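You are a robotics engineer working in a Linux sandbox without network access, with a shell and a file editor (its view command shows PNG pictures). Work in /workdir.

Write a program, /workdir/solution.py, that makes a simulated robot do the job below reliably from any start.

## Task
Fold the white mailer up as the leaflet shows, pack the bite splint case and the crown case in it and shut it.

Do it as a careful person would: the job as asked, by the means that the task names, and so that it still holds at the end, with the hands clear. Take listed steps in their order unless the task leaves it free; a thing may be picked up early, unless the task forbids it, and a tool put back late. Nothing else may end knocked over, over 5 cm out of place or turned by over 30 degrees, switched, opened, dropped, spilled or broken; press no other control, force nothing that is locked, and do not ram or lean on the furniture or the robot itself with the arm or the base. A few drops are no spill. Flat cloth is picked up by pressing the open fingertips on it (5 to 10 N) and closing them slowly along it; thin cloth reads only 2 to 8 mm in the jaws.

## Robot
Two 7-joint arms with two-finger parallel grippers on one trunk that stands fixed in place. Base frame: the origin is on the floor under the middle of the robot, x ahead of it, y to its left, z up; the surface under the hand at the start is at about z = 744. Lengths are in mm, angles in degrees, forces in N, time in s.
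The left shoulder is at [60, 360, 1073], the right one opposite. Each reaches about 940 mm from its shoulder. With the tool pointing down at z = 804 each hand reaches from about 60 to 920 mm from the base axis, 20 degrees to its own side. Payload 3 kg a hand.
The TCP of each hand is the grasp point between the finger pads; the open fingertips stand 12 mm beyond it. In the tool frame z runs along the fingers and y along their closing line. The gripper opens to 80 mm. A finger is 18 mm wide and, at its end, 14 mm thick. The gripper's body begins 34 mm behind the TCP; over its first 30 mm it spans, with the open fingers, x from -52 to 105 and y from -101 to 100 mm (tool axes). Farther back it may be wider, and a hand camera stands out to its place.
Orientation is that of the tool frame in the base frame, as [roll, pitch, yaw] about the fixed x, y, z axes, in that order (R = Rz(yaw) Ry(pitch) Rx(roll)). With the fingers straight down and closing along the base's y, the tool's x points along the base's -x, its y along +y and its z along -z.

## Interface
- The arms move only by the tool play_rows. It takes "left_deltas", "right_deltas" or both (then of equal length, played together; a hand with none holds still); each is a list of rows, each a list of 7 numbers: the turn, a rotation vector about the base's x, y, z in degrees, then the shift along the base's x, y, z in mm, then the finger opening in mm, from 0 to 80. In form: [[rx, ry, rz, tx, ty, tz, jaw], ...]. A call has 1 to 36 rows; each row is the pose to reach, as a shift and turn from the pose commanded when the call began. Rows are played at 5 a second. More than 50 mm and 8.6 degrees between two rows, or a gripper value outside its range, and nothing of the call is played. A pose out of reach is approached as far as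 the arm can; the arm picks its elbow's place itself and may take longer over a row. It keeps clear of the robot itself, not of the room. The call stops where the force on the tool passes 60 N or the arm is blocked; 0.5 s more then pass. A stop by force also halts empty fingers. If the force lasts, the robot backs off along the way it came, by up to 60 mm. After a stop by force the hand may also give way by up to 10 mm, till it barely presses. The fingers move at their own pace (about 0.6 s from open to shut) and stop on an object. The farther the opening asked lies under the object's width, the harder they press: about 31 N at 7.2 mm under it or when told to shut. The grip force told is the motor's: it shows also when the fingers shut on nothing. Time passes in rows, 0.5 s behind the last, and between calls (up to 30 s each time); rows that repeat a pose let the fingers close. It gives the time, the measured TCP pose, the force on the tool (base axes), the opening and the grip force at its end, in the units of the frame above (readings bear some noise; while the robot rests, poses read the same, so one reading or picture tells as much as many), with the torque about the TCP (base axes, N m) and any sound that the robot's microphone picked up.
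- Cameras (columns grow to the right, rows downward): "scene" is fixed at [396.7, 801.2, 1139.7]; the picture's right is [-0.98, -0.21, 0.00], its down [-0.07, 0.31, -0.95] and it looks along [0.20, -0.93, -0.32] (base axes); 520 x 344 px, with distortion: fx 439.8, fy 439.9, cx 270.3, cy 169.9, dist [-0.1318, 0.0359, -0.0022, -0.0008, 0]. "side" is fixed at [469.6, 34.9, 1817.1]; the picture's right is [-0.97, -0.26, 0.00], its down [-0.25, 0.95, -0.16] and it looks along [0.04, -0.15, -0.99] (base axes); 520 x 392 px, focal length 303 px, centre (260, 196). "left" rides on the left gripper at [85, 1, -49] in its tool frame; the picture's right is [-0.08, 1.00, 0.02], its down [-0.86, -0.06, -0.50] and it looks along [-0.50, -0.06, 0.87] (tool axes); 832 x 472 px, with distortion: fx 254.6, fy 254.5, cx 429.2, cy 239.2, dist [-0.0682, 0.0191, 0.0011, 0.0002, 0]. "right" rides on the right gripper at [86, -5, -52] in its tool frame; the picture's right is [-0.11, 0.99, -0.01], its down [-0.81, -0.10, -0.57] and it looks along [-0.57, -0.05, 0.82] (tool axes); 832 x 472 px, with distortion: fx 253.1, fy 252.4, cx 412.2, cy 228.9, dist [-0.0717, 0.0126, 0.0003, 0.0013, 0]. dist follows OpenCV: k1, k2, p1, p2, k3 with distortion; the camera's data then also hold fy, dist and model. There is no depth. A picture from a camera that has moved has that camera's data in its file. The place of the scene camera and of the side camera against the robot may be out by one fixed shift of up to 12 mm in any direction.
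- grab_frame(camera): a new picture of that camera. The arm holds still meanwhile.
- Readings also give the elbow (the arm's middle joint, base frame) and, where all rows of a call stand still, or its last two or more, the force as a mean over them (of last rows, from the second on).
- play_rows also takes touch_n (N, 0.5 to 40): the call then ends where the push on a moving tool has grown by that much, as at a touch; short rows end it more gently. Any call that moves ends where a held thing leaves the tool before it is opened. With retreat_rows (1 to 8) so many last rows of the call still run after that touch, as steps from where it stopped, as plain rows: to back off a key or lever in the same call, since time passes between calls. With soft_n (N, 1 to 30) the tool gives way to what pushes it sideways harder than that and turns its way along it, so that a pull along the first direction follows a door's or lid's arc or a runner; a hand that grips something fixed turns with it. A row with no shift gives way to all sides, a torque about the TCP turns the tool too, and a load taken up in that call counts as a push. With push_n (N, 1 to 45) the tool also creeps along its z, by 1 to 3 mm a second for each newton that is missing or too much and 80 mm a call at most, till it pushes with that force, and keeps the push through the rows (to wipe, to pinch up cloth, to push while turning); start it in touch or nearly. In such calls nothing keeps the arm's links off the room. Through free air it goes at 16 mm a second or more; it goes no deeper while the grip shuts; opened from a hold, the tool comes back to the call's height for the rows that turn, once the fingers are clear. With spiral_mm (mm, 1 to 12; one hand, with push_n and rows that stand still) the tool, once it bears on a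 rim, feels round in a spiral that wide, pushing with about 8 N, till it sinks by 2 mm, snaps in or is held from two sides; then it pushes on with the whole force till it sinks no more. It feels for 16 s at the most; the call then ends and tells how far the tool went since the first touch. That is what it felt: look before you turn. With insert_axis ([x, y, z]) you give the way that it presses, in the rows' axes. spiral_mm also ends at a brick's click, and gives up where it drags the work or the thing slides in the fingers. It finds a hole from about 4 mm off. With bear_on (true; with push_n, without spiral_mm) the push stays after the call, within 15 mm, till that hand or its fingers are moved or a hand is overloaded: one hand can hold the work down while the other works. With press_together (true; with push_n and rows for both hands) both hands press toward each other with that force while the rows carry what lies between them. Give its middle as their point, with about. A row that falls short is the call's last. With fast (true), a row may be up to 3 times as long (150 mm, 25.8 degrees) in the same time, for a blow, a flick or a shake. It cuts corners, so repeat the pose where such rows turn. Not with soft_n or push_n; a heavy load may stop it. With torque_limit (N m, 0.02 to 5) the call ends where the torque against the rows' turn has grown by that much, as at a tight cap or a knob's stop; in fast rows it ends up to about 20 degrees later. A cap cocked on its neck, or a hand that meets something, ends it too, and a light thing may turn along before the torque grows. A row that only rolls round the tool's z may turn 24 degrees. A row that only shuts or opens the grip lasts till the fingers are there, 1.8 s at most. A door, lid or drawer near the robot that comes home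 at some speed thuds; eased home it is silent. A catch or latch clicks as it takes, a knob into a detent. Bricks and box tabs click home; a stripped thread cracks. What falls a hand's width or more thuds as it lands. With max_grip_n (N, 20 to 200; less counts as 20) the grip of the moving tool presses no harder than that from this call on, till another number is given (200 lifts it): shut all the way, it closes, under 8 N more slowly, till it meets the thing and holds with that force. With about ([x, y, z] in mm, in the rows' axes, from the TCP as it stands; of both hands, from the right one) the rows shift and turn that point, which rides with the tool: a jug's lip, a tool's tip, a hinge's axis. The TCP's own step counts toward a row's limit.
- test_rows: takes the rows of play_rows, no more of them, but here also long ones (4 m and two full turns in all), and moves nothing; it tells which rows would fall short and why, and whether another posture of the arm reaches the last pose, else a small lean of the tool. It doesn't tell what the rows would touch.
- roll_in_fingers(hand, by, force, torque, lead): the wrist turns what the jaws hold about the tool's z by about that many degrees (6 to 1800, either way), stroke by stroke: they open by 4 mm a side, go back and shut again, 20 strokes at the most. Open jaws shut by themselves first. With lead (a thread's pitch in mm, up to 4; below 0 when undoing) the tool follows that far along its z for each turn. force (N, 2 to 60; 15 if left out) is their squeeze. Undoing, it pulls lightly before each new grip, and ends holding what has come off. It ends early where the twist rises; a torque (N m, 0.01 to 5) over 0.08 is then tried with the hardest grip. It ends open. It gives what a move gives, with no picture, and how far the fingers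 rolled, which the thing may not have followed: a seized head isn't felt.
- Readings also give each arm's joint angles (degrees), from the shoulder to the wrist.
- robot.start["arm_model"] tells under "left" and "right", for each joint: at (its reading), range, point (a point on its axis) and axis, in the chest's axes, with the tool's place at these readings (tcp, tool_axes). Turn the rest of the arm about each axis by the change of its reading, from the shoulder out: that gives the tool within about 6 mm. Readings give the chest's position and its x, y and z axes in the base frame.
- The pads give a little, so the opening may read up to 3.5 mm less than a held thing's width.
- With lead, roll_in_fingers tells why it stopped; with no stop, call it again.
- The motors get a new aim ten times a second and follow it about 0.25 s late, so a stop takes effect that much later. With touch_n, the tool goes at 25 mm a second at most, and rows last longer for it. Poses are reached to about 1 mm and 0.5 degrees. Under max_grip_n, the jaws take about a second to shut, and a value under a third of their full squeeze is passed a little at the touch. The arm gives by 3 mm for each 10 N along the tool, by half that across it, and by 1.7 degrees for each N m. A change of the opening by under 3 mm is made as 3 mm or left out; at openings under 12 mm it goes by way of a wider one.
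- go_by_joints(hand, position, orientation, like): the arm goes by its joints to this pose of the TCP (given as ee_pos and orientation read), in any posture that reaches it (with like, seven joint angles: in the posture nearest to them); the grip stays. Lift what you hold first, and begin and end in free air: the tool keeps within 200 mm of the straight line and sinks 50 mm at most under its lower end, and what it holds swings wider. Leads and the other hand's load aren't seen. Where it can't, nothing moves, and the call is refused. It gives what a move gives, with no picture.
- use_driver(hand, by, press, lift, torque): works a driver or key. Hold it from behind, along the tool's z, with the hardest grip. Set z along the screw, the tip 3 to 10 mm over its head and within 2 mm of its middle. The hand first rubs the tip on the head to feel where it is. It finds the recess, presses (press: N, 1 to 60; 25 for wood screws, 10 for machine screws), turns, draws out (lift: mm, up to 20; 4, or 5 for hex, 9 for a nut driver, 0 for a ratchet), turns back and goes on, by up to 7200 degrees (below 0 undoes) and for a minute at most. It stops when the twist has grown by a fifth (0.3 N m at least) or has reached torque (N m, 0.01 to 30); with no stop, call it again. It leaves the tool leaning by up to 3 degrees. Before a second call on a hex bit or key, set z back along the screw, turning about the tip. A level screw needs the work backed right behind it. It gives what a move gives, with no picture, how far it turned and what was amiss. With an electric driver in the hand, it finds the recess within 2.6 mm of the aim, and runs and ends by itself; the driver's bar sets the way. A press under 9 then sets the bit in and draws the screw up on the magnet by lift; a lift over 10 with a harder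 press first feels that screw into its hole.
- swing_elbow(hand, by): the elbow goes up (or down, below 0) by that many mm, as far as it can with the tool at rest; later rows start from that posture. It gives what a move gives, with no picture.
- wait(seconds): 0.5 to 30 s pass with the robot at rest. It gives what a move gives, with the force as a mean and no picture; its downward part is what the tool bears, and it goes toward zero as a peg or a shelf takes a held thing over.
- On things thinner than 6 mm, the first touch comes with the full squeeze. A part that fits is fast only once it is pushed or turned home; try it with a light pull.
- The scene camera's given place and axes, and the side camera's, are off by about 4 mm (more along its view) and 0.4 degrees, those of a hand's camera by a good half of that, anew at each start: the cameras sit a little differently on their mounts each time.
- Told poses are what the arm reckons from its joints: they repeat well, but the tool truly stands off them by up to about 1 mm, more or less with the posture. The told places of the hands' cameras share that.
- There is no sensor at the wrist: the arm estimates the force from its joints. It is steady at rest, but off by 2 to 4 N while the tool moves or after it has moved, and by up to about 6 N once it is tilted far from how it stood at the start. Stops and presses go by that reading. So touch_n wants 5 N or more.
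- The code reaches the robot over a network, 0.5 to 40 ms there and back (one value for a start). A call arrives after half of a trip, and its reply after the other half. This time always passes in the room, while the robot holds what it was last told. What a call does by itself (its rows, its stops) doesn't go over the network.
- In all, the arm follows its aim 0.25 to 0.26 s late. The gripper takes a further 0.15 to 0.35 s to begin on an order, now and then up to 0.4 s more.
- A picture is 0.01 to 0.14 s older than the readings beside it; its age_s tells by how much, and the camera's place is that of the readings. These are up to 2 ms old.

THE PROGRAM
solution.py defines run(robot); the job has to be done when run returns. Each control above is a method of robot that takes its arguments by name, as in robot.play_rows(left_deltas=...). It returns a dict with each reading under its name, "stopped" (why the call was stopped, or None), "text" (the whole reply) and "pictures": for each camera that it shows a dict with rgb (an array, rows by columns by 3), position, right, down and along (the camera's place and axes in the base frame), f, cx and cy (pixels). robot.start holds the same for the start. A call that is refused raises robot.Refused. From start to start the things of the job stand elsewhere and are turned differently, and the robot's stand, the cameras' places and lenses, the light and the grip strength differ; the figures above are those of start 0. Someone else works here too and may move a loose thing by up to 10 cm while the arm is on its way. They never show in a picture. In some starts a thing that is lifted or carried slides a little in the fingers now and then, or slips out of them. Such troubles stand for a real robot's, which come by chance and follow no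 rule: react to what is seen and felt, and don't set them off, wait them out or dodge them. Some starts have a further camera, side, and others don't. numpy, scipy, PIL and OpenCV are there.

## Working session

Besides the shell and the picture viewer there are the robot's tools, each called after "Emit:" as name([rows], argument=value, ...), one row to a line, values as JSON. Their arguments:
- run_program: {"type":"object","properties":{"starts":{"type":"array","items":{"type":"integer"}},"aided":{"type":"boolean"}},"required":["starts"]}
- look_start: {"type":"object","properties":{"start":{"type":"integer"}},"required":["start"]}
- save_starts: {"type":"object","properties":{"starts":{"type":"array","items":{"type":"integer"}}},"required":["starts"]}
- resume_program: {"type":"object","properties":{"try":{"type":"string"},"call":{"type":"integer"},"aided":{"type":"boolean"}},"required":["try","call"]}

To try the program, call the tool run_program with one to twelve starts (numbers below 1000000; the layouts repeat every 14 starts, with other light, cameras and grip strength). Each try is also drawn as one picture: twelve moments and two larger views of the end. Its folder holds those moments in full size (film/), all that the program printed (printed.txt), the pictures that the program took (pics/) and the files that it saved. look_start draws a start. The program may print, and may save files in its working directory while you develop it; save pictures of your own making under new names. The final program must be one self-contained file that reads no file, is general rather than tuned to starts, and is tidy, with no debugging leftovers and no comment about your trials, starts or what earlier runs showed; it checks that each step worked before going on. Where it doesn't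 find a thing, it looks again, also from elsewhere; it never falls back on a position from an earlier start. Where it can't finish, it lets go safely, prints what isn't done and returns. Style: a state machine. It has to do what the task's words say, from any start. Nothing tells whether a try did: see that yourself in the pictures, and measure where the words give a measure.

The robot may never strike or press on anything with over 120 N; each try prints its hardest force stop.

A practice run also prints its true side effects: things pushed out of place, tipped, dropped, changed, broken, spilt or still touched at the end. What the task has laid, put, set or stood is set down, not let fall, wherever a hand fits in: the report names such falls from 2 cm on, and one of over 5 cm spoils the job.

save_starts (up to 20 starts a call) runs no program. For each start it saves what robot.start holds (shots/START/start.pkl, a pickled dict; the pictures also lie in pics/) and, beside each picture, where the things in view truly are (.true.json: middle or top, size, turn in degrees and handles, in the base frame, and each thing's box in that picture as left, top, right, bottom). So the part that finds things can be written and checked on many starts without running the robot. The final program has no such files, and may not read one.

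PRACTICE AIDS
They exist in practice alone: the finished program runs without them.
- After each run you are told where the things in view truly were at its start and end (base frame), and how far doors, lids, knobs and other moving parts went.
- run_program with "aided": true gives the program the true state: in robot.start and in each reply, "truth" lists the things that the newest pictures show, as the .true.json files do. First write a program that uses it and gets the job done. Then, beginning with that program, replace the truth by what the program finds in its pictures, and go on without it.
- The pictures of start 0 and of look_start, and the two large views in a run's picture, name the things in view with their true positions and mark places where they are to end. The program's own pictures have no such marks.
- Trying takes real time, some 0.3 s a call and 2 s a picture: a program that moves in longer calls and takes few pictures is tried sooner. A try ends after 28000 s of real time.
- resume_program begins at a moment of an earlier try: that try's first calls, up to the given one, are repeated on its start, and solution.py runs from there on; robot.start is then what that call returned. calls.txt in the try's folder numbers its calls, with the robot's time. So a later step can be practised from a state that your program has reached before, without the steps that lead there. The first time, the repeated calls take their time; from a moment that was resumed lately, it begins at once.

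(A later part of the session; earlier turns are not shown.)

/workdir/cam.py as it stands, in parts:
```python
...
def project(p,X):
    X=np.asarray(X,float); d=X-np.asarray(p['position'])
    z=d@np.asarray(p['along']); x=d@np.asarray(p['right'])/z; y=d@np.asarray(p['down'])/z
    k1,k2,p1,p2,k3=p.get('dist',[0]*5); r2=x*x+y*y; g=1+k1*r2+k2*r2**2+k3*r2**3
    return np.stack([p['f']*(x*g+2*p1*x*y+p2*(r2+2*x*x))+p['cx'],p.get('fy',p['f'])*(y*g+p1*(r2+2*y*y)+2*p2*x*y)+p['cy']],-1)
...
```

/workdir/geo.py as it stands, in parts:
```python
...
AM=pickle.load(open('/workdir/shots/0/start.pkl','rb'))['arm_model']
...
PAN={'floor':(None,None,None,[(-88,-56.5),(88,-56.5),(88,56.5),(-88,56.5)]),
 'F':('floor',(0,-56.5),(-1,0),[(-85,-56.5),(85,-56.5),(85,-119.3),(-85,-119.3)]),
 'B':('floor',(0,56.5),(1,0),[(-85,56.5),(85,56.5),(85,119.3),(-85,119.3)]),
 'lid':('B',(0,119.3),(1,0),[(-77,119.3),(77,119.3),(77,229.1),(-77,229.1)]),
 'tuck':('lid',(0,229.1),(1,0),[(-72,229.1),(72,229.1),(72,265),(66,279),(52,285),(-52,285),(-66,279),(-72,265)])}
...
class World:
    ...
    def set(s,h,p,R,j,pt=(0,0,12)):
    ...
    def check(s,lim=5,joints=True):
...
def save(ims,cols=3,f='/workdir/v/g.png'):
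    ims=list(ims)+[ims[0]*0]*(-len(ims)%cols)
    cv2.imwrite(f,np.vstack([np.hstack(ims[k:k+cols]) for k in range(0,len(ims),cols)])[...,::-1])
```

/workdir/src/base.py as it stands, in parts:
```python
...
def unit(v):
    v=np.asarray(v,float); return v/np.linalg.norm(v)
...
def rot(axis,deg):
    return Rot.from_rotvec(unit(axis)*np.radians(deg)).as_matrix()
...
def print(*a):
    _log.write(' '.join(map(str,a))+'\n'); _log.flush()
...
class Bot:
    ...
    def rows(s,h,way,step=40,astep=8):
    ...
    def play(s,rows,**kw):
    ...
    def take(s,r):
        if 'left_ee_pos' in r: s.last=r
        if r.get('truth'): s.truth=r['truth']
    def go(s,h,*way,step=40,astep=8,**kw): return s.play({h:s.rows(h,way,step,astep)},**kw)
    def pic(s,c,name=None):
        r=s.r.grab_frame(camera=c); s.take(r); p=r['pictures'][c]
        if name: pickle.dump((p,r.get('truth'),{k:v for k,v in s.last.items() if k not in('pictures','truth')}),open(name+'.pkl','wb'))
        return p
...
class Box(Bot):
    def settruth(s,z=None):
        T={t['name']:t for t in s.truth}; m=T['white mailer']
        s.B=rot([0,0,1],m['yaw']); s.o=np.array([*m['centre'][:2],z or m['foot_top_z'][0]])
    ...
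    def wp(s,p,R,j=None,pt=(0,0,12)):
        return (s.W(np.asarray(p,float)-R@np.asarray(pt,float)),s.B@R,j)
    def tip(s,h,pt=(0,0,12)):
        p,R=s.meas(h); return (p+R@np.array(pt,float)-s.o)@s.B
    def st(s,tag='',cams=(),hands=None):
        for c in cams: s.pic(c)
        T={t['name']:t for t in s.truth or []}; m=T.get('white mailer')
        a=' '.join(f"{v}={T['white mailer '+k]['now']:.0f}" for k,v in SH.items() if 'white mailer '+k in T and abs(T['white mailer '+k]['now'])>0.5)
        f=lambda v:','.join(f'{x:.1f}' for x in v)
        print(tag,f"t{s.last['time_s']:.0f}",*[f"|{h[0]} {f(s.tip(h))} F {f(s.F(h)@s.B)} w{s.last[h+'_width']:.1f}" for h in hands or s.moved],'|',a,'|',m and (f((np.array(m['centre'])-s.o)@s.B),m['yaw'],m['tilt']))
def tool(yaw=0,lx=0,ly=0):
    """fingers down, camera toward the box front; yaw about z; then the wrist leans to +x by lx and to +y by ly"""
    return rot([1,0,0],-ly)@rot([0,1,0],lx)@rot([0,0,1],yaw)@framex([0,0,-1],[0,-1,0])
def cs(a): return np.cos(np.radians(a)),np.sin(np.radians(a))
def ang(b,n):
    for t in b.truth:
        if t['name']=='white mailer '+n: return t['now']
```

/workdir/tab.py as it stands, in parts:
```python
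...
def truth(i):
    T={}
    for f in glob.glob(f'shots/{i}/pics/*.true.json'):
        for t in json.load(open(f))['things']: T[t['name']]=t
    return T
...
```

```bash
cd /workdir && cat $(./L)/log.txt | cut -c1-220
```

```text
press t5 |l -19.9,19.8,6.6 F -4.5,1.1,37.8 w50.0 |  | ('0.0,0.0,1.7', -79.0, 0)
 t10 |r 44.5,-131.5,0.5 F 4.5,-18.2,6.9 w0.0 |  | ('0.0,0.0,1.7', -79.0, 0)
(1, 2, 3, 4, 5, 6, 8, 10, 12, 16, 20, 25, 30, 35, 40, 45, 50, 55, 60) [ 45.5 -88.1  53.7] [  8.  -14.6  14.7] ang 55.7 M 0.27 tilt [0]
rel [  45.6 -135.2   59.9] [ 1.7  0.1 -0.3] ang 23.9 M 0.02 tilt [0]
a60 hold 0 [ 44.9 -81.8  44.3] [ 1.6 -3.4 -1.8] ang 59.0 M 0.19 tilt [0]
     free [  43.9 -104.4   11. ] [ 1.3 -0.6 -0.5] ang 26.9 M 0.03 tilt [0]
       26.9
a60 hold 30 [ 44.9 -81.9  43.7] [ 0.8 -2.5 -2.1] ang 58.6 M 0.16 tilt [0]
     free [  45.  -103.4   10.6] [-0.7 -0.6 -1.5] ang 32.7 M 0.08 tilt [0]
       32.7
a75 hold 0 [ 44.7 -70.2  49.6] [ 1.8 -3.1 -1.2] ang 74.0 M 0.17 tilt [0]
     free [  44.7 -104.8   10.3] [ 1.3  0.3 -0.2] ang 35.8 M 0.01 tilt [0]
       35.8
a90 hold 0 [ 44.1 -57.3  52.8] [ 0.9 -3.4 -0.4] ang 88.9 M 0.18 tilt [0]
     free [  45.  -102.7   17.8] [2.3 0.5 0. ] ang 43.1 M -0.01 tilt [0]
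       43.1
a90 hold 0 [ 44.3 -56.3  52.3] [ 1.2 -3.5  0.1] ang 90.0 M 0.18 tilt [0]
     free [  44.9 -101.9   17.4] [ 1.6  0.9 -0.2] ang 45.4 M -0.00 tilt [0]
       45.4
a90 hold 5 [ 44.4 -57.   52.4] [ 0.5 -2.7 -0.3] ang 89.5 M 0.14 tilt [0]
     free [  45.1 -102.3   17.3] [ 1.  -0.4 -1.4] ang 50.8 M 0.07 tilt [0]
       50.8
a90 hold 30 [ 44.3 -57.2  52.1] [ 0.6 -3.2  0.1] ang 89.3 M 0.16 tilt [0]
     free [  45.  -102.7   17.3] [ 1.  -0.2 -1.3] ang 51.3 M 0.07 tilt [0]
       51.3
a90 hold 60 [ 44.3 -57.1  52.5] [ 1.3 -3.6  0. ] ang 89.4 M 0.18 tilt [0]
     free [  44.6 -102.4   17.3] [ 1.1 -0.3  0. ] ang 51.5 M 0.00 tilt [0]
       51.5
a105 hold 0 [ 45.1 -44.   51. ] [ 2.1 -2.4  1.2] ang 104.5 M 0.13 tilt [0]
     free [ 44.6 -96.8  29. ] [ 1.8 -1.  -1.4] ang 54.6 M 0.09 tilt [0]
       54.6
a120 hold 0 [ 44.5 -32.1  46.1] [ 0.2 -3.   2.4] ang 119.3 M 0.19 tilt [0]
     free [ 44.9 -88.   39.6] [1.8 0.8 0.6] ang 59.9 M -0.05 tilt [0]
       59.9
a120 hold 0 [ 45.1 -32.1  45.9] [ 3.4 -4.4 -0.5] ang 119.3 M 0.19 tilt [0]
     free [ 45.8 -87.8  38.6] [ 1.9 -0.7  0.7] ang 62.7 M 0.00 tilt [0]
       62.7
a120 hold 30 [ 44.6 -31.7  46.3] [ 0.3 -3.2 -1.4] ang 119.6 M 0.11 tilt [0]
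     free [ 45.4 -88.7  38.8] [ 3.  -0.3  0.1] ang 70.5 M 0.01 tilt [0]
       70.5
a120 hold 60 [ 44.5 -31.9  46.4] [ 0.6 -2.5  3.4] ang 119.4 M 0.19 tilt [0]
     free [ 44.6 -88.4  39. ] [ 1.1  1.3 -0.8] ang 70.5 M -0.02 tilt [0]
       70.5
SHORT left [ -9.   -1.9 -17.8]
edge t351 |r 34.3,-74.7,61.2 F 3.4,-3.7,10.7 w0.0 | F=72 | ('0.8,-1.2,1.7', -78.0, 0)
edge t353 |r 33.7,-74.6,60.6 F 1.6,-2.6,9.4 w0.0 | F=70 | ('-0.8,1.2,1.7', -78.0, 0)
135 t358 |r 34.4,-12.6,48.3 F -0.8,1.1,4.6 w0.0 | F=133 | ('0.6,-2.2,1.7', -78.0, 0)
   free t362 |r 34.4,-82.2,77.1 F -0.3,1.2,-0.5 w0.0 | F=74 | ('1.4,1.8,1.7', -78.0, 0)
edge t364 |r 34.9,-72.2,62.3 F 3.7,-2.0,11.8 w0.0 | F=75 | ('1.4,1.8,1.7', -78.0, 0)
SHORT right [-0.   1.5  8.5]
150 t370 |r 33.5,-4.0,41.6 F 2.1,-4.1,13.8 w0.0 | F=141 LFe=-6 RFe=-6 | ('1.0,4.9,1.7', -78.0, 0)
SHORT right [-0.5 -1.  -8.6]
   free t374 |r 35.9,-79.6,69.7 F 0.3,0.6,1.6 w0.0 | F=80 LFe=-1 RFe=-1 | ('3.4,-8.8,1.7', -79.0, 0)
edge t376 |r 35.0,-65.7,63.6 F 1.1,-1.4,11.1 w0.0 | F=82 LFe=-1 RFe=-1 | ('3.4,-8.8,1.7', -79.0, 0)
165 t382 |r 35.4,1.9,18.9 F 0.8,-0.5,0.4 w0.0 | F=80 LFe=-1 RFe=-1 | ('3.4,-8.8,1.7', -79.0, 0)
   free t387 |r 35.6,-70.6,80.3 F 1.4,0.0,-0.4 w0.0 | F=80 LFe=-1 RFe=-1 | ('3.4,-8.8,1.7', -79.0, 0)
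```

```bash
cd /workdir && cat >> src/base.py <<'E'
def touchz(b,h,x,y,R,j,pt=(0,0,12)):
    b.go(h,b.wp([x,y,60],R,j,pt),b.wp([x,y,14],R,j,pt))
    b.go(h,b.wp([x,y,-10],R,j,pt),step=1.5,touch_n=6)
    b.o[2]+=b.tip(h,pt)[2]-3; print('table',b.o[2])
def sup(q,n,R,j=0,top=-5):
    """tip-centre position so that the closed fingertips touch plane (q,n) from the n side"""
    V=np.array([[a,c,d-12] for a in(-9,9) for c in(-14-j/2,14+j/2) for d in(top,12)])@R.T
    n=unit(n); return np.asarray(q,float)-n*(V@n).min()
E
cat > src/e7.py <<'E'
def run(robot):
    b=Box(robot); b.settruth()
    RL=tool(0,0,25)
    b.go('right',b.wp([250,-100,300],tool(90),0))
    b.go('left',b.wp([-20,20,200],tool(0),50)); touchz(b,'left',-20,20,tool(0),50)
    b.go('left',b.wp([-20,20,30],tool(0),50),b.wp([-20,20,20],RL,50),b.wp([-20,20,7],RL,50))
    b.go('left',*[(None,)]*5,push_n=35,bear_on=True); b.st('press')
    X=45; R0=tool(90,0,0); pt=(0,14*np.sign(R0[1,1]),12); j=0
    b.go('right',b.wp([X,-135,70],R0,j,pt),b.wp([X,-135,10],R0,j,pt),b.wp([X,-125,0.3],R0,j,pt))
    b.go('right',b.wp([X,-110.3,0.3],R0,j,pt),step=3); b.st()
    r=53.8
    T=(1,2,3,4,5,6,8,10,12,16,20,25,30,35,40,45,50,55,60)
    b.go('right',*[b.wp([X,-56.5-r*cs(t)[0]-cs(t)[1],0.3+r*cs(t)[1]],rot([1,0,0],0.6*t)@R0,j,pt) for t in T],step=10); b.st('lift')
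    b.go('right',b.wp([X,-135,60],None or rot([1,0,0],30)@R0,j,pt),step=8); b.st('rel')
    if ang(b,'front wall')<8: return
    pt=(-9,0,12)
    def P(t,r=50): return b.wp([X,-54.5-r*cs(t)[0]-1.5*cs(t)[1],1.5+r*cs(t)[1]-1.5*cs(t)[0]],tool(0,0,-np.interp(t,[0,14,20],[0,35,40])),0,pt)
    b.go('right',P(30,100),P(14,80),b.wp([X,-130,12],tool(0,0,-35),0,pt))
    a0=14
    def mv(a):
        nonlocal a0
        b.go('right',*[P(t) for t in np.linspace(a0,a,2+int(abs(a-a0))//10)],step=10); a0=a
    mv(120); b.take(robot.wait(seconds=15)); b.st('120'); mv(40); b.st('   free')
    b.go('right',P(40,90),b.wp([200,-130,120],tool(90,15),0))
    a=ang(b,'front wall'); RL=tool(-90,-20)
    b.go('left',b.wp([-20,20,100],tool(0,0,25),50),b.wp([-40,-70,100],RL,70),b.wp([-40,-70,35],RL,70),b.wp([-40,-56.5,35],RL,50))
    b.go('left',(None,None,0)); b.go('left',b.wp([-40,-56.5,31],RL,0)); b.st('pinch',['left'])
    R=tool(90,0)
    def E(e,l=27):
        c,s=cs(e); n=np.array([s,-c,0]); return b.wp(sup(np.array([85+l*c,-56.5+l*s,45])+1.5*n,n,R),R,0)
    b.go('right',b.wp([115,-90,90],R,0),b.wp([115,-90,45],R,0)); e0=0
    for e in (90,130,150,165,178):
        b.go('right',*[E(t) for t in np.linspace(e0,e,12)],step=10); b.take(robot.wait(seconds=12)); b.st(f'ear {e}')
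        F=np.linalg.norm(b.F('right'))
        e0=e*0.4; b.go('right',*[E(t) for t in np.linspace(e,e0,8)],step=10); b.st('   free')
        if F>8: break
    def E2(e,l=27):
        c,s=cs(e); n=-np.array([s,-c,0]); return sup(np.array([85+l*c,-56.5+l*s,45])+1.5*n,n,R)
    b.go('right',(b.p['right']+[0,0,40],),b.wp(E2(120,45)+[0,0,40],R,0),b.wp(E2(120,45),R,0)); e0=90
    for e in (50,0,-30):
        b.go('right',*[b.wp(E2(t),R,0) for t in np.linspace(e0,e,12)],step=10); b.take(robot.wait(seconds=12)); b.st(f'ear back {e}')
        b.go('right',*[b.wp(E2(t),R,0) for t in np.linspace(e,100,12)],step=10); b.st('   free')
E
cat src/base.py src/e7.py > solution.py
```

```text
(no output)
```

Emit:
run_program(starts=[25,10], aided=true)

```text
start 25: the program ran to its end; ended at 207 s after 45 calls; force stops 1, the hardest at 179 N; side effects: mailer front is still touched; picture: runs/015_start25/film.png
truly, at the start (base frame, mm): white mailer middle [614.0, 134.0, 736.0], turned -79.0 degrees; bite splint case middle [764.0, -119.0, 744.0], turned 118.0 degrees; white mailer inside top [618.0, 135.0, 737.0], turned -79.0 degrees; crown case middle [496.0, 419.0, 744.0], turned 100.0 degrees; white mailer right inner wall middle [650.0, -52.0, 736.0], turned to 0.0 degrees (shut 90.0, open 0.0); white mailer right wall top middle [644.0, -18.0, 736.0], turned to 0.0 degrees (shut 90.0, open 0.0); white mailer left inner wall middle [578.0, 320.0, 736.0], turned to 0.0 degrees (shut 90.0, open 0.0); white mailer right outer wall middle [637.0, 16.0, 736.0], turned to -0.0 degrees (shut 90.0, open 0.0); white mailer left wall top middle [585.0, 286.0, 736.0], turned to 0.0 degrees (shut 90.0, open 0.0); white mailer right front ear middle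 [550.0, 9.0, 736.0], turned to -0.0 degrees (shut 90.0, open 0.0); white mailer left outer wall middle [591.0, 252.0, 736.0], turned to -0.0 degrees (shut 90.0, open 0.0); white mailer left front ear middle [508.0, 225.0, 736.0], turned to -0.0 degrees (shut 90.0, open 0.0); white mailer right back ear middle [720.0, 43.0, 736.0], turned to 0.0 degrees (shut 90.0, open 0.0); white mailer left back ear middle [678.0, 258.0, 736.0], turned to 0.0 degrees (shut 90.0, open 0.0); white mailer front wall middle [528.0, 117.0, 736.0], turned to 0.0 degrees (shut 90.0, open 0.0); white mailer left lid wing middle [767.0, 266.0, 736.0], turned to 0.0 degrees (shut 90.0, open 0.0)
truly, at the end (base frame, mm): white mailer middle [615.0, 133.0, 740.0], turned -79.0 degrees; bite splint case middle [764.0, -119.0, 744.0], turned 118.0 degrees; white mailer inside top [619.0, 134.0, 741.0], turned -79.0 degrees; crown case middle [496.0, 419.0, 744.0], turned 100.0 degrees; white mailer front wall middle [559.0, 122.0, 773.0], turned to 87.6 degrees (shut 90.0, open 0.0); white mailer right front ear middle [576.0, 14.0, 774.0], turned to -9.4 degrees (shut 90.0, open 0.0); white mailer left front ear middle [538.0, 230.0, 771.0], turned to 0.0 degrees (shut 90.0, open 0.0); white mailer right outer wall middle [638.0, 15.0, 742.0], turned to -0.1 degrees (shut 90.0, open 0.0); white mailer left outer wall middle [591.0, 250.0, 738.0], turned to 0.6 degrees (shut 90.0, open 0.0); white mailer right wall top middle [645.0, -19.0, 742.0], turned to -0.0 degrees (shut 90.0, open 0.0); white mailer left wall top middle [584.0, 285.0, 738.0], turned to -0.0 degrees (shut 90.0, open 0.0); white mailer right inner wall middle [651.0, -53.0, 743.0], turned to -0.0 degrees (shut 90.0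, open 0.0); white mailer right back ear middle [721.0, 42.0, 739.0], turned to 0.0 degrees (shut 90.0, open 0.0); white mailer back wall middle [701.0, 150.0, 738.0], turned to 1.7 degrees (shut 90.0, open 0.0); white mailer left inner wall middle [578.0, 318.0, 738.0], turned to -0.0 degrees (shut 90.0, open 0.0); white mailer left back ear middle [678.0, 257.0, 736.0], turned to 0.8 degrees (shut 90.0, open 0.0)
truly, parts that move: white mailer right inner wall turns from 90 (shut) to 0 (open) degrees: 0 at the start, 0 to 0 on the way, -0 at the end; white mailer right wall top turns from 90 (shut) to 0 (open) degrees: 0 at the start, 0 to 0 on the way, -0 at the end; white mailer left inner wall turns from 90 (shut) to 0 (open) degrees: 0 at the start, 0 to 0 on the way, -0 at the end; white mailer right outer wall turns from 90 (shut) to 0 (open) degrees: -0 at the start, -0.1 to 0.1 on the way, -0.1 at the end; white mailer left wall top turns from 90 (shut) to 0 (open) degrees: 0 at the start, 0 to 0 on the way, -0 at the end; white mailer right front ear turns from 90 (shut) to 0 (open) degrees: -0 at the start, -35 to 172 on the way, -9.4 at the end; white mailer left outer wall turns from 90 (shut) to 0 (open) degrees: -0 at the start, -0 to 0.8 on the way, 0.6 at the end; white mailer left front ear turns from 90 (shut) to 0 (open) degrees: -0 at the start, -0 to -0 on the way, 0 at the end

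start 10: the program ran to its end; ended at 208 s after 45 calls; force stops 0; side effects: mailer front is still touched; picture: runs/015_start10/film.png
truly, at the start (base frame, mm): white mailer middle [600.0, 163.0, 750.0], turned -69.0 degrees; bite splint case middle [626.0, 500.0, 759.0], turned -177.0 degrees; white mailer inside top [604.0, 164.0, 751.0], turned -69.0 degrees; crown case middle [677.0, -132.0, 757.0], turned -135.0 degrees; white mailer right inner wall middle [669.0, -13.0, 750.0], turned to 0.0 degrees (shut 90.0, open 0.0); white mailer right wall top middle [657.0, 19.0, 750.0], turned to 0.0 degrees (shut 90.0, open 0.0); white mailer right outer wall middle [644.0, 51.0, 750.0], turned to -0.0 degrees (shut 90.0, open 0.0); white mailer right front ear middle [560.0, 29.0, 750.0], turned to -0.0 degrees (shut 90.0, open 0.0); white mailer right back ear middle [721.0, 92.0, 750.0], turned to 0.0 degrees (shut 90.0, open 0.0); white mailer front wall middle [519.0, 131.0, 750.0], turned to 0.0 degrees (shut 90.0, open 0.0); white mailer right lid wing middle [800.0, 133.0, 750.0], turned to 0.0 degrees (shut 90.0, open 0.0); steriliser box middle [653.0, 790.0, 780.0], turned 12.0 degrees; white mailer back wall middle [682.0, 195.0, 750.0], turned to -0.0 degrees (shut 90.0, open 0.0)
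truly, at the end (base frame, mm): white mailer middle [601.0, 158.0, 760.0], turned -69.0 degrees; bite splint case middle [626.0, 500.0, 759.0], turned -177.0 degrees; white mailer inside top [605.0, 160.0, 761.0], turned -69.0 degrees; crown case middle [677.0, -132.0, 757.0], turned -135.0 degrees; white mailer front wall middle [547.0, 140.0, 792.0], turned to 88.6 degrees (shut 90.0, open 0.0); white mailer right front ear middle [582.0, 36.0, 799.0], turned to -9.8 degrees (shut 90.0, open 0.0); white mailer left front ear middle [508.0, 243.0, 783.0], turned to -0.2 degrees (shut 90.0, open 0.0); white mailer right outer wall middle [643.0, 46.0, 769.0], turned to -0.0 degrees (shut 90.0, open 0.0); white mailer left outer wall middle [559.0, 270.0, 752.0], turned to 2.3 degrees (shut 90.0, open 0.0); white mailer right wall top middle [656.0, 14.0, 771.0], turned to -0.0 degrees (shut 90.0, open 0.0); white mailer left wall top middle [546.0, 303.0, 751.0], turned to 1.2 degrees (shut 90.0, open 0.0); white mailer right back ear middle [721.0, 86.0, 766.0], turned to 0.0 degrees (shut 90.0, open 0.0); white mailer right inner wall middle [668.0, -18.0, 774.0], turned to -0.0 degrees (shut 90.0, open 0.0); white mailer back wall middle [684.0, 189.0, 758.0], turned to 0.8 degrees (shut 90.0, open 0.0); white mailer left inner wall middle [534.0, 335.0, 751.0], turned to 0.8 degrees (shut 90.0, open 0.0); white mailer left back ear middle [643.0, 291.0, 751.0], turned to 2.1 degrees (shut 90.0, open 0.0)
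truly, parts that move: white mailer right inner wall turns from 90 (shut) to 0 (open) degrees: 0 at the start, 0 to 0 on the way, -0 at the end; white mailer right wall top turns from 90 (shut) to 0 (open) degrees: 0 at the start, 0 to 0 on the way, -0 at the end; white mailer right outer wall turns from 90 (shut) to 0 (open) degrees: -0 at the start, -0 to -0 on the way, -0 at the end; white mailer right front ear turns from 90 (shut) to 0 (open) degrees: -0 at the start, -46.4 to 172 on the way, -9.8 at the end; white mailer right back ear turns from 90 (shut) to 0 (open) degrees: 0 at the start, 0 to 0 on the way, 0 at the end; white mailer front wall turns from 90 (shut) to 0 (open) degrees: 0 at the start, 0 to 117.9 on the way, 88.6 at the end; white mailer right lid wing turns from 90 (shut) to 0 (open) degrees: 0 at the start, 0 to 0 on the way, 0 at the end; white mailer back wall turns from 90 (shut) to 0 (open) degrees: -0 at the start, -0.1 to 0.9 on the way, 0.8 at the end
```

```bash
cd /workdir && for d in $(ls -d runs/* | tail -2); do echo $d; cat $d/log.txt | cut -c1-200; done
```

```text
runs/015_start10
STOP stopped in row 9 (left hand): the force on the tool changed by as much as was asked; the c
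table 748.3000365540532
press t14 |l -20.1,19.1,6.2 F -7.3,2.7,37.7 w50.1 |  | ('0.9,-0.4,1.7', -69.0, 0)
 t19 |r 44.8,-129.3,0.6 F 2.7,-14.0,5.0 w0.0 |  | ('0.7,1.9,1.7', -68.0, 0)
lift t23 |r 45.9,-99.7,44.1 F 4.8,-12.9,13.7 w0.0 | F=54 | ('1.1,2.8,1.7', -68.0, 0)
rel t25 |r 44.6,-147.1,53.4 F 0.2,2.3,0.4 w0.0 | F=23 | ('1.1,2.8,1.7', -68.0, 0)
120 t47 |r 45.1,-38.1,40.4 F 0.3,-1.2,2.3 w0.0 | F=118 | ('1.1,2.8,1.7', -68.0, 0)
   free t50 |r 44.4,-101.0,26.9 F 1.0,0.8,1.8 w0.0 | F=69 | ('2.0,2.4,1.7', -68.0, 0)
SHORT left [ -7.5  -2.7 -17.3]
pinch t60 |l -39.6,-57.6,31.0 F -0.5,-0.5,1.1 w8.6 | F=70 B=1 LBe=1 Lo=1 | ('-4.1,14.4,10.7', -62.0, 3)
ear 90 t78 |r 96.3,-28.9,45.3 F 3.3,0.5,0.7 w0.0 | F=88 B=1 RFe=92 LBe=2 Lo=2 Lt=1 Li=1 | ('3.5,0.8,11.7', -68.0, 5)
   free t80 |r 117.8,-54.6,45.3 F -1.1,-0.0,0.4 w0.0 | F=88 B=1 RFe=53 LBe=2 Lo=2 Lt=1 Li=1 | ('5.4,0.1,11.7', -69.0, 5)
ear 130 t96 |r 81.2,-24.2,45.7 F 1.3,0.4,1.7 w0.0 | F=89 B=1 RFe=148 LBe=2 Lo=2 Lt=1 Li=1 | ('5.0,-0.9,10.7', -69.0, 4)
   free t98 |r 115.0,-45.8,44.9 F 0.4,-0.7,-0.5 w0.0 | F=89 B=1 RFe=88 LBe=2 Lo=2 Lt=1 Li=1 | ('5.4,0.1,11.7', -69.0, 5)
ear 150 t113 |r 71.2,-26.7,45.6 F 0.8,1.0,1.5 w0.0 | F=89 B=1 RFe=165 LBe=2 Lo=2 Lt=1 Li=1 | ('5.4,0.1,11.7', -69.0, 5)
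   free t116 |r 112.5,-41.1,45.7 F 0.0,-1.6,0.0 w0.0 | F=89 B=1 RFe=99 LBe=2 Lo=2 Lt=1 Li=1 | ('4.5,0.4,11.7', -69.0, 5)
ear 165 t131 |r 63.7,-32.2,45.5 F 2.9,4.2,0.5 w0.0 | F=89 B=1 RFe=172 LBe=2 Lo=2 Lt=1 Li=1 | ('5.6,-2.2,10.7', -69.0, 4)
   free t133 |r 109.8,-37.4,45.2 F -0.1,-0.9,-0.9 w0.0 | F=89 B=1 RFe=104 LBe=2 Lo=2 Lt=1 Li=1 | ('4.5,0.4,11.7', -69.0, 4)
ear 178 t148 |r 60.4,-37.2,46.6 F 3.0,7.5,0.1 w0.0 | F=88 B=1 RFe=172 LBe=2 Lo=2 Lt=1 Li=1 | ('5.8,-4.4,10.7', -71.0, 4)
   free t151 |r 107.1,-35.8,44.9 F -0.4,-0.5,-0.8 w0.0 | F=89 B=1 RFe=104 LBe=2 Lo=2 Lt=1 Li=1 | ('4.5,0.4,11.7', -69.0, 4)
ear back 50 t168 |r 88.1,-24.7,45.5 F 0.2,1.6,0.4 w0.0 | F=89 B=1 RFe=28 LBe=2 Lo=2 Lt=1 Li=1 | ('5.0,-0.9,10.7', -69.0, 4)
   free t171 |r 67.8,-31.5,45.1 F 0.7,1.3,-0.9 w0.0 | F=89 B=1 RFe=54 LBe=2 Lo=2 Lt=1 Li=1 | ('5.0,-0.9,11.7', -69.0, 4)
ear back 0 t186 |r 111.9,-39.9,45.2 F 0.5,0.0,0.0 w0.0 | F=89 B=1 RFe=-30 LBe=2 Lo=2 Lt=1 Li=1 | ('5.4,0.1,11.7', -69.0, 4)
   free t189 |r 68.5,-31.5,45.2 F 1.3,2.8,-0.4 w0.0 | F=89 B=1 RFe=-5 LBe=2 Lo=2 Lt=1 Li=1 | ('5.0,-0.9,11.7', -69.0, 5)
ear back -30 t205 |r 117.6,-53.9,45.1 F 0.9,2.2,-1.0 w0.0 | F=89 B=1 RFe=-46 LBe=2 Lo=2 Lt=1 Li=1 | ('4.5,0.4,11.7', -69.0, 4)
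   free t208 |r 67.8,-31.8,45.1 F 1.9,3.6,-1.3 w0.0 | F=89 B=1 RFe=-10 LBe=2 Lo=2 Lt=1 Li=1 | ('5.0,-0.9,11.7', -69.0, 4)
runs/015_start25
STOP stopped in row 9 (left hand): the force on the tool changed by as much as was asked; the c
table 735.0
press t12 |l -20.4,19.9,5.9 F -4.4,2.7,37.5 w49.8 |  | ('0.0,0.0,1.0', -79.0, 0)
 t17 |r 44.5,-131.2,1.0 F 4.2,-18.7,5.7 w0.0 |  | ('0.0,0.0,1.0', -79.0, 0)
lift t21 |r 44.4,-99.3,45.7 F 6.7,-16.4,17.6 w0.0 | F=56 | ('0.2,1.0,1.0', -79.0, 0)
rel t23 |r 43.9,-147.5,53.6 F 0.4,-0.4,-0.1 w0.0 | F=24 | ('0.2,1.0,1.0', -79.0, 0)
120 t45 |r 44.9,-38.8,41.5 F 1.6,-1.5,2.7 w0.0 | F=119 | ('0.2,1.0,1.0', -79.0, 0)
   free t48 |r 44.7,-101.1,27.9 F 0.3,-1.1,2.2 w0.0 | F=70 | ('0.2,1.0,1.0', -79.0, 0)
STOP stopped in row 19 (left hand): the force on the tool passed its limit at 179 N (the readin
pinch t58 |l -39.7,-56.7,30.5 F 0.1,0.9,0.4 w2.9 | F=88 B=1 LBe=1 | ('2.2,0.6,5.0', -79.0, 2)
ear 90 t76 |r 96.0,-29.1,45.6 F 4.4,-1.2,-0.6 w0.0 | F=88 B=2 RFe=89 LBe=1 | ('0.4,2.0,5.0', -78.0, 2)
   free t78 |r 117.4,-54.7,46.5 F 0.5,-0.9,-1.1 w0.0 | F=88 B=2 RFe=52 LBe=1 | ('2.2,0.6,5.0', -79.0, 2)
ear 130 t94 |r 81.4,-23.8,46.4 F 1.4,1.3,0.1 w0.0 | F=88 B=2 RFe=134 LBe=1 | ('1.2,0.8,5.0', -79.0, 2)
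   free t96 |r 115.2,-45.1,46.1 F 1.7,-0.2,0.3 w0.0 | F=88 B=2 RFe=79 LBe=1 | ('2.2,0.6,5.0', -79.0, 2)
ear 150 t112 |r 69.8,-26.5,46.5 F 1.2,0.6,0.4 w0.0 | F=88 B=2 RFe=152 LBe=1 | ('2.0,-0.4,5.0', -79.0, 2)
   free t114 |r 112.5,-40.5,45.9 F 0.5,0.2,0.7 w0.0 | F=88 B=2 RFe=91 LBe=1 | ('2.0,-0.4,5.0', -79.0, 2)
ear 165 t129 |r 62.8,-31.4,46.4 F 0.6,1.2,-0.6 w0.0 | F=88 B=2 RFe=162 LBe=1 | ('2.0,-0.4,4.0', -79.0, 2)
   free t132 |r 109.3,-37.9,46.1 F 0.5,0.1,-0.9 w0.0 | F=88 B=2 RFe=97 LBe=1 | ('1.2,0.8,5.0', -79.0, 2)
ear 178 t147 |r 58.7,-38.4,46.3 F 1.8,2.6,1.5 w0.0 | F=88 B=2 RFe=172 LBe=1 | ('1.8,-1.4,4.0', -80.0, 2)
   free t149 |r 106.8,-35.7,46.0 F 0.6,-0.3,-1.4 w0.0 | F=88 B=2 RFe=103 LBe=1 | ('2.0,-0.4,5.0', -79.0, 2)
ear back 50 t167 |r 87.9,-24.2,46.5 F -0.0,-0.1,0.2 w0.0 | F=88 B=2 RFe=52 LBe=1 | ('2.0,-0.4,5.0', -79.0, 2)
   free t170 |r 67.6,-31.5,45.9 F 0.6,0.1,-0.4 w0.0 | F=88 B=2 RFe=77 LBe=1 | ('2.0,-0.4,5.0', -79.0, 2)
ear back 0 t185 |r 111.1,-40.5,46.3 F 0.6,1.0,0.1 w0.0 | F=88 B=2 RFe=-6 LBe=1 | ('1.0,-0.2,5.0', -79.0, 2)
   free t188 |r 67.5,-31.3,46.1 F 1.5,0.6,-1.0 w0.0 | F=88 B=2 RFe=19 LBe=1 Lo=1 | ('1.2,0.8,5.0', -79.0, 2)
ear back -30 t204 |r 117.4,-53.8,46.0 F 1.4,0.6,0.8 w0.0 | F=88 B=2 RFe=-35 LBe=1 Lo=1 | ('1.0,-0.2,5.0', -79.0, 2)
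   free t206 |r 67.7,-31.5,45.8 F 1.5,0.8,0.1 w0.0 | F=88 B=2 RFe=-9 LBe=1 Lo=1 | ('1.2,0.8,5.0', -79.0, 2)
```

```bash
cd /workdir && cat tab.py | head -30; cat cam.py; python3 - <<'E'
from tab import truth
T=truth(11)
for k,v in T.items():
    if 'wall' in k or 'ear' in k or 'wing' in k: continue
    print(k,{a:b for a,b in v.items() if a not in('name','box')})
E
```

```text
import json,glob,numpy as np,pickle,sys
def truth(i):
    T={}
    for f in glob.glob(f'shots/{i}/pics/*.true.json'):
        for t in json.load(open(f))['things']: T[t['name']]=t
    return T
if __name__=='__main__':
  for i in range(20):
    T=truth(i); m=T['white mailer']
    d=pickle.load(open(f'shots/{i}/start.pkl','rb'))
    print(i,m['centre'],m['size'],m['yaw'],m['foot_top_z'],'| in',T['white mailer inside']['size'],'| S',T['bite splint case']['centre'],T['bite splint case']['size'],T['bite splint case']['yaw'],'| C',T['crown case']['centre'],T['crown case']['size'],len(T),list(d['pictures']))
  for i in [1,3,5,12,13]:
    T=truth(i); m=T['white mailer']; c=np.array(m['centre']); a=T['white mailer front wall']['axis']
    y=np.radians(m['yaw']); R=np.array([[np.cos(y),-np.sin(y),0],[np.sin(y),np.cos(y),0],[0,0,1]])
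    print('---',i,m['size'])
    for n in sorted(T):
        t=T[n]
        if 'pivot' in t: print(n.ljust(32),'piv',np.round((np.array(t['pivot'])-c)@R,1),'c',np.round((np.array(t['centre'])-c)@R,1),'ax',np.round(np.array(t['axis'])@R,1),'h',[np.round((np.array(h)-c)@R,1) for h in t.get('handles',[])],t['now'],t['shut_open'])
        else: print(n,t)
import numpy as np, cv2
def project(p,X):
    X=np.asarray(X,float); d=X-np.asarray(p['position'])
    z=d@np.asarray(p['along']); x=d@np.asarray(p['right'])/z; y=d@np.asarray(p['down'])/z
    k1,k2,p1,p2,k3=p.get('dist',[0]*5); r2=x*x+y*y; g=1+k1*r2+k2*r2**2+k3*r2**3
    return np.stack([p['f']*(x*g+2*p1*x*y+p2*(r2+2*x*x))+p['cx'],p.get('fy',p['f'])*(y*g+p1*(r2+2*y*y)+2*p2*x*y)+p['cy']],-1)
def ray(p,uv):
    K=np.array([[p['f'],0,p['cx']],[0,p.get('fy',p['f']),p['cy']],[0,0,1]])
    n=cv2.undistortPointsIter(np.asarray(uv,float).reshape(-1,1,2),K,np.asarray(p.get('dist',[0.]*5),float),None,None,(3,50,1e-9)).reshape(-1,2) if hasattr(cv2,'undistortPointsIter') else cv2.undistortPoints(np.asarray(uv,float).reshape(-1,1,2),K,np.asarray(p.get('dist',[0.]*5),float)).reshape(-1,2)
    return n[:,:1]*np.asarray(p['right'])+n[:,1:]*np.asarray(p['down'])+np.asarray(p['along'])
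def onz(p,uv,z):
    d=ray(p,uv); o=np.asarray(p['position']); return o+d*((z-o[2])/d[:,2:])
white mailer {'centre': [614.0, 134.0, 736.0], 'size': [176.0, 113.0, 3.0], 'yaw': -79.0, 'tilt': 0, 'foot_top_z': [734.0, 737.0]}
bite splint case {'centre': [764.0, -119.0, 744.0], 'size': [74.0, 51.0, 19.0], 'yaw': 118.0, 'tilt': 0, 'foot_top_z': [734.0, 754.0]}
white mailer inside {'top': [618.0, 135.0, 737.0], 'size': [132.0, 86.0], 'yaw': -79.0}
crown case {'centre': [496.0, 419.0, 744.0], 'size': [53.0, 53.0, 19.0], 'yaw': 100.0, 'tilt': 0, 'foot_top_z': [734.0, 754.0]}
```

```bash
cd /workdir && cat > over.py <<'E'
import pickle,numpy as np,cv2
from tab import truth
from cam import *
import geo
ims=[]
for i in range(14):
    d=pickle.load(open(f'shots/{i}/start.pkl','rb')); T=truth(i); z=T['white mailer']['foot_top_z'][0]; p=d['pictures']['side']
    s=4.0; ys=np.arange(750,-750,-s); xs=np.arange(1150,250,-s); X=np.stack([*np.meshgrid(xs,ys,indexing='ij'),np.full((len(xs),len(ys)),z)],-1)
    uv=project(p,X).astype('f4'); im=cv2.remap(np.asarray(p['rgb']),uv[...,0],uv[...,1],cv2.INTER_LINEAR)
    px=lambda q:np.c_[(750-q[:,1])/s,(1150-q[:,0])/s].round().astype('i4')
    for k,v in geo.PAN.items():
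        q=np.array(v[3]); cv2.polylines(im,[px(np.c_[590+q[:,1],-q[:,0]])],True,(0,255,0),1)
    for n,c in(('bite splint case',(255,0,0)),('crown case',(0,0,255))): cv2.circle(im,tuple(px(np.array([T[n]['centre']]))[0]),10,c,2)
    cv2.putText(im,str(i),(5,20),0,.7,(255,255,0),2); ims.append(im)
geo.save(ims,4,'v/a.png')
E
python3 over.py
```

```text
(no output)
```

View /workdir/v/a.png

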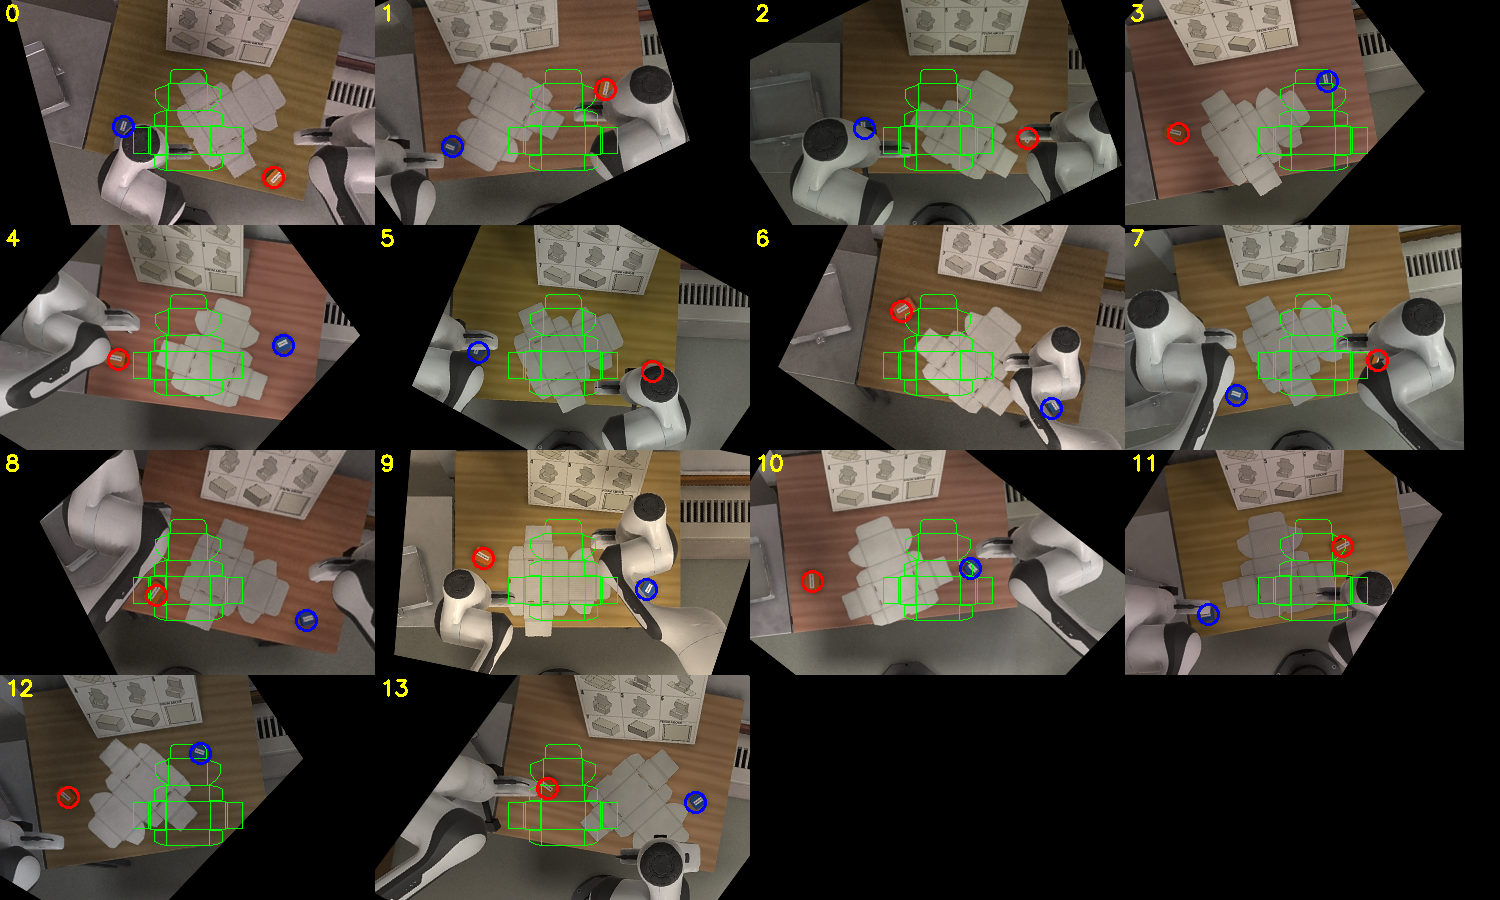

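```bash
cd /workdir && cat > src/st.py <<'E'
SIDE={'left':-1,'right':1}
def park(b,h,z=200):
    s=SIDE[h]; return b.wp([s*260,-20,z],tool(s*45),None)
def both(b,f,step=40,astep=8,**kw):
    return b.play({h:b.rows(h,f(s),step,astep) for h,s in SIDE.items()},**kw)
def wait(b,t): b.take(b.r.wait(seconds=t))
def drag(b):
    b.settruth(); h='left'; z=None
    b.go('right',([560,-370,1000],))
    for k in range(5):
        b.settruth(z); yaw=np.degrees(np.arctan2(b.B[1,0],b.B[0,0])); dy=-90-yaw; d=np.array([590,0,b.o[2]])-b.o
        print('drag',d,dy)
        if np.linalg.norm(d)<6 and abs(dy)<2.5: break
        R=tool(0); c=np.array([0,55,0.])
        b.go(h,b.wp(c+[0,0,80],R,80))
        if z is None: touchz(b,h,0,55,R,80); z=b.o[2]
        b.go(h,b.wp(c+[0,0,12],R,80)); b.go(h,b.wp(c+[0,0,-2],R,80),step=4)
        G=rot([0,0,1],-90); goal=np.array([590,0,b.p[h][2]])+G@c
        b.go(h,(goal,G@R),step=10,astep=3); b.st('dragged')
        b.go(h,(b.p[h]+[0,0,40],))
    b.go(h,park(b,h)); b.pic('side'); b.settruth(z); print('box',b.o,b.B[:2,0])
def ears(b,y):
    def P(s,e,l,lean,dz=0):
        c,n=cs(e); return b.wp([s*(85+l*c+1.5*n),y,1.5+l*n-1.5*c+dz],tool(s*90,s*lean),0,(-9,0,12))
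    both(b,lambda s:[P(s,0,62,0,90),P(s,0,62,0,15)]); both(b,lambda s:[P(s,0,60,0,0.3),P(s,0,54,0,0.2)],step=4)
    both(b,lambda s:[P(s,0,45,0,0.2)],step=2); b.st('squeeze')
    both(b,lambda s:[P(s,e,45,0,0.2) for e in(1,2,3,4,6,8,10,12,15,18,21,25,30)]); b.st('30')
    both(b,lambda s:[P(s,e,45,0,0.2) for e in(35,40,45,50,55,60)]); b.st('60')
    if min(ang(b,f"{h} {'front' if y<0 else 'back'} ear") for h in SIDE)<30: return False
    wait(b,4)
    both(b,lambda s:[P(s,58,50,10),P(s,52,53,25),P(s,35,53,35),P(s,25,50,35),P(s,35,40,35),P(s,50,36,35),P(s,65,35,35)],step=5); b.st('under')
    both(b,lambda s:[P(s,e,35,35) for e in(75,85,95,105,115,125,135,145)]); b.st('145')
    wait(b,8); b.pic('scene')
    both(b,lambda s:[P(s,110,60,35),P(s,90,100,20)]); b.st('free')
    return True
E
cat > src/m.py <<'E'
def run(robot):
    b=Box(robot); drag(b); ears(b,-82)
E
cat > mk <<'E'
#!/bin/sh
cd /workdir && cat src/base.py src/st.py src/m.py > solution.py && python3 -m py_compile solution.py
E
chmod +x mk; ./mk; python3 - <<'E'
from geo import *
w=World()
for e,l,lean in((0,51,0),(60,51,0),(35,53,35),(25,50,35),(65,35,35),(105,35,35),(145,35,35),(145,35,22)):
    c,n=cs(e); w.A={'LFe':e,'RFe':e}
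    for h,s in(('left',-1),('right',1)): w.set(h,[s*(85+l*c+1.5*n),-82,1.5+l*n-1.5*c],tool(s*90,s*lean),0,(-9,0,12))
    print(e,w.check())
E
```

```text
0 l[20, 30, 4, 135, -8, 16, -59]; l.tip+1/table 0.0; l.tip+1/LFe 0.0; l.tip-1/table 0.0; l.tip-1/LFe 0.0; r[20, 30, 4, 135, -8, 16, -59]; r.tip+1/table 0.0; r.tip+1/RFe 0.0; r.tip-1/table 0.0; r.tip-1/RFe 0.0
60 l[22, 24, 5, 135, -5, 22, -58]; l.tip+1/LFe 0.0; l.tip-1/LFe 0.0; r[22, 24, 5, 135, -5, 22, -58]; r.tip+1/RFe 0.0; r.tip-1/RFe 0.0
35 l[-39, 47, 52, 141, 2, 5, -91]; l.tip+1/LFe 1.9; l.tip-1/LFe 1.6; r[-39, 47, 52, 141, 2, 5, -91]; r.tip+1/RFe 1.6; r.tip-1/RFe 1.9
25 l[-40, 49, 50, 140, -7, 4, -85]; l.tip+1/LFe -0.5; l.tip-1/LFe -0.5; l.cam/table 0.9; r[-40, 49, 50, 140, -7, 4, -85]; r.tip+1/RFe -0.5; r.tip-1/RFe -0.5; r.cam/table 0.9
65 l[-36, 48, 51, 140, -7, 3, -80]; l.tip+1/LFe 0.0; l.fin+1/LFe 2.8; l.tip-1/LFe -0.0; l.fin-1/LFe 2.9; r[-36, 48, 51, 140, -7, 3, -80]; r.tip+1/RFe -0.0; r.fin+1/RFe 2.9; r.tip-1/RFe 0.0; r.fin-1/RFe 2.8
105 l[-33, 48, 50, 138, -8, 3, -77]; l.tip+1/LFe -0.0; l.tip-1/LFe -0.0; r[-33, 48, 50, 138, -8, 3, -77]; r.tip+1/RFe -0.0; r.tip-1/RFe -0.0
145 l[-28, 51, 48, 136, -11, 1, -74]; l.tip+1/LFe -0.0; l.tip-1/LFe -0.0; l.cam/table 2.5; r[-28, 51, 48, 136, -11, 1, -74]; r.tip+1/RFe -0.0; r.tip-1/RFe -0.0; r.cam/table 2.5
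145 l[-2, 35, 32, 134, 21, 7, -87]; l.tip+1/LFe 0.0; l.tip-1/LFe 0.0; r[-2, 35, 32, 134, 21, 7, -87]; r.tip+1/RFe 0.0; r.tip-1/RFe 0.0
```

```bash
cd /workdir && python3 - <<'E'
import geo; print(geo.AM['left']['range'],geo.AM['right']['range'])
s=open('src/st.py').read()
i=s.index("    both(b,lambda s:[P(s,58,50,10)")
s=s[:i]+'''    both(b,lambda s:[P(s,58,56,10),P(s,45,57,25),P(s,20,56,25),P(s,25,47,25),P(s,35,40,25),P(s,50,36,25),P(s,65,35,25)],step=5); b.st('under')
    both(b,lambda s:[P(s,e,35,np.interp(e,[100,158],[25,18])) for e in(75,85,95,105,115,125,135,145,152,158)]); b.st('158')
    wait(b,8); b.pic('scene')
    both(b,lambda s:[P(s,130,45,20),P(s,110,60,20),P(s,90,100,20)]); b.st('free')
    return True
'''
open('src/st.py','w').write(s)
E
cat > src/m.py <<'E'
def run(robot):
    b=Box(robot); drag(b); ears(b,-82) and ears(b,82)
E
./mk
```

```text
[[-164.0, 164.0], [-99.0, 99.0], [-164.0, 164.0], [6.0, 174.0], [-164.0, 164.0], [-33.0, 179.0], [-209.0, 119.0]] [[-164.0, 164.0], [-99.0, 99.0], [-164.0, 164.0], [6.0, 174.0], [-164.0, 164.0], [-33.0, 179.0], [-209.0, 119.0]]
```

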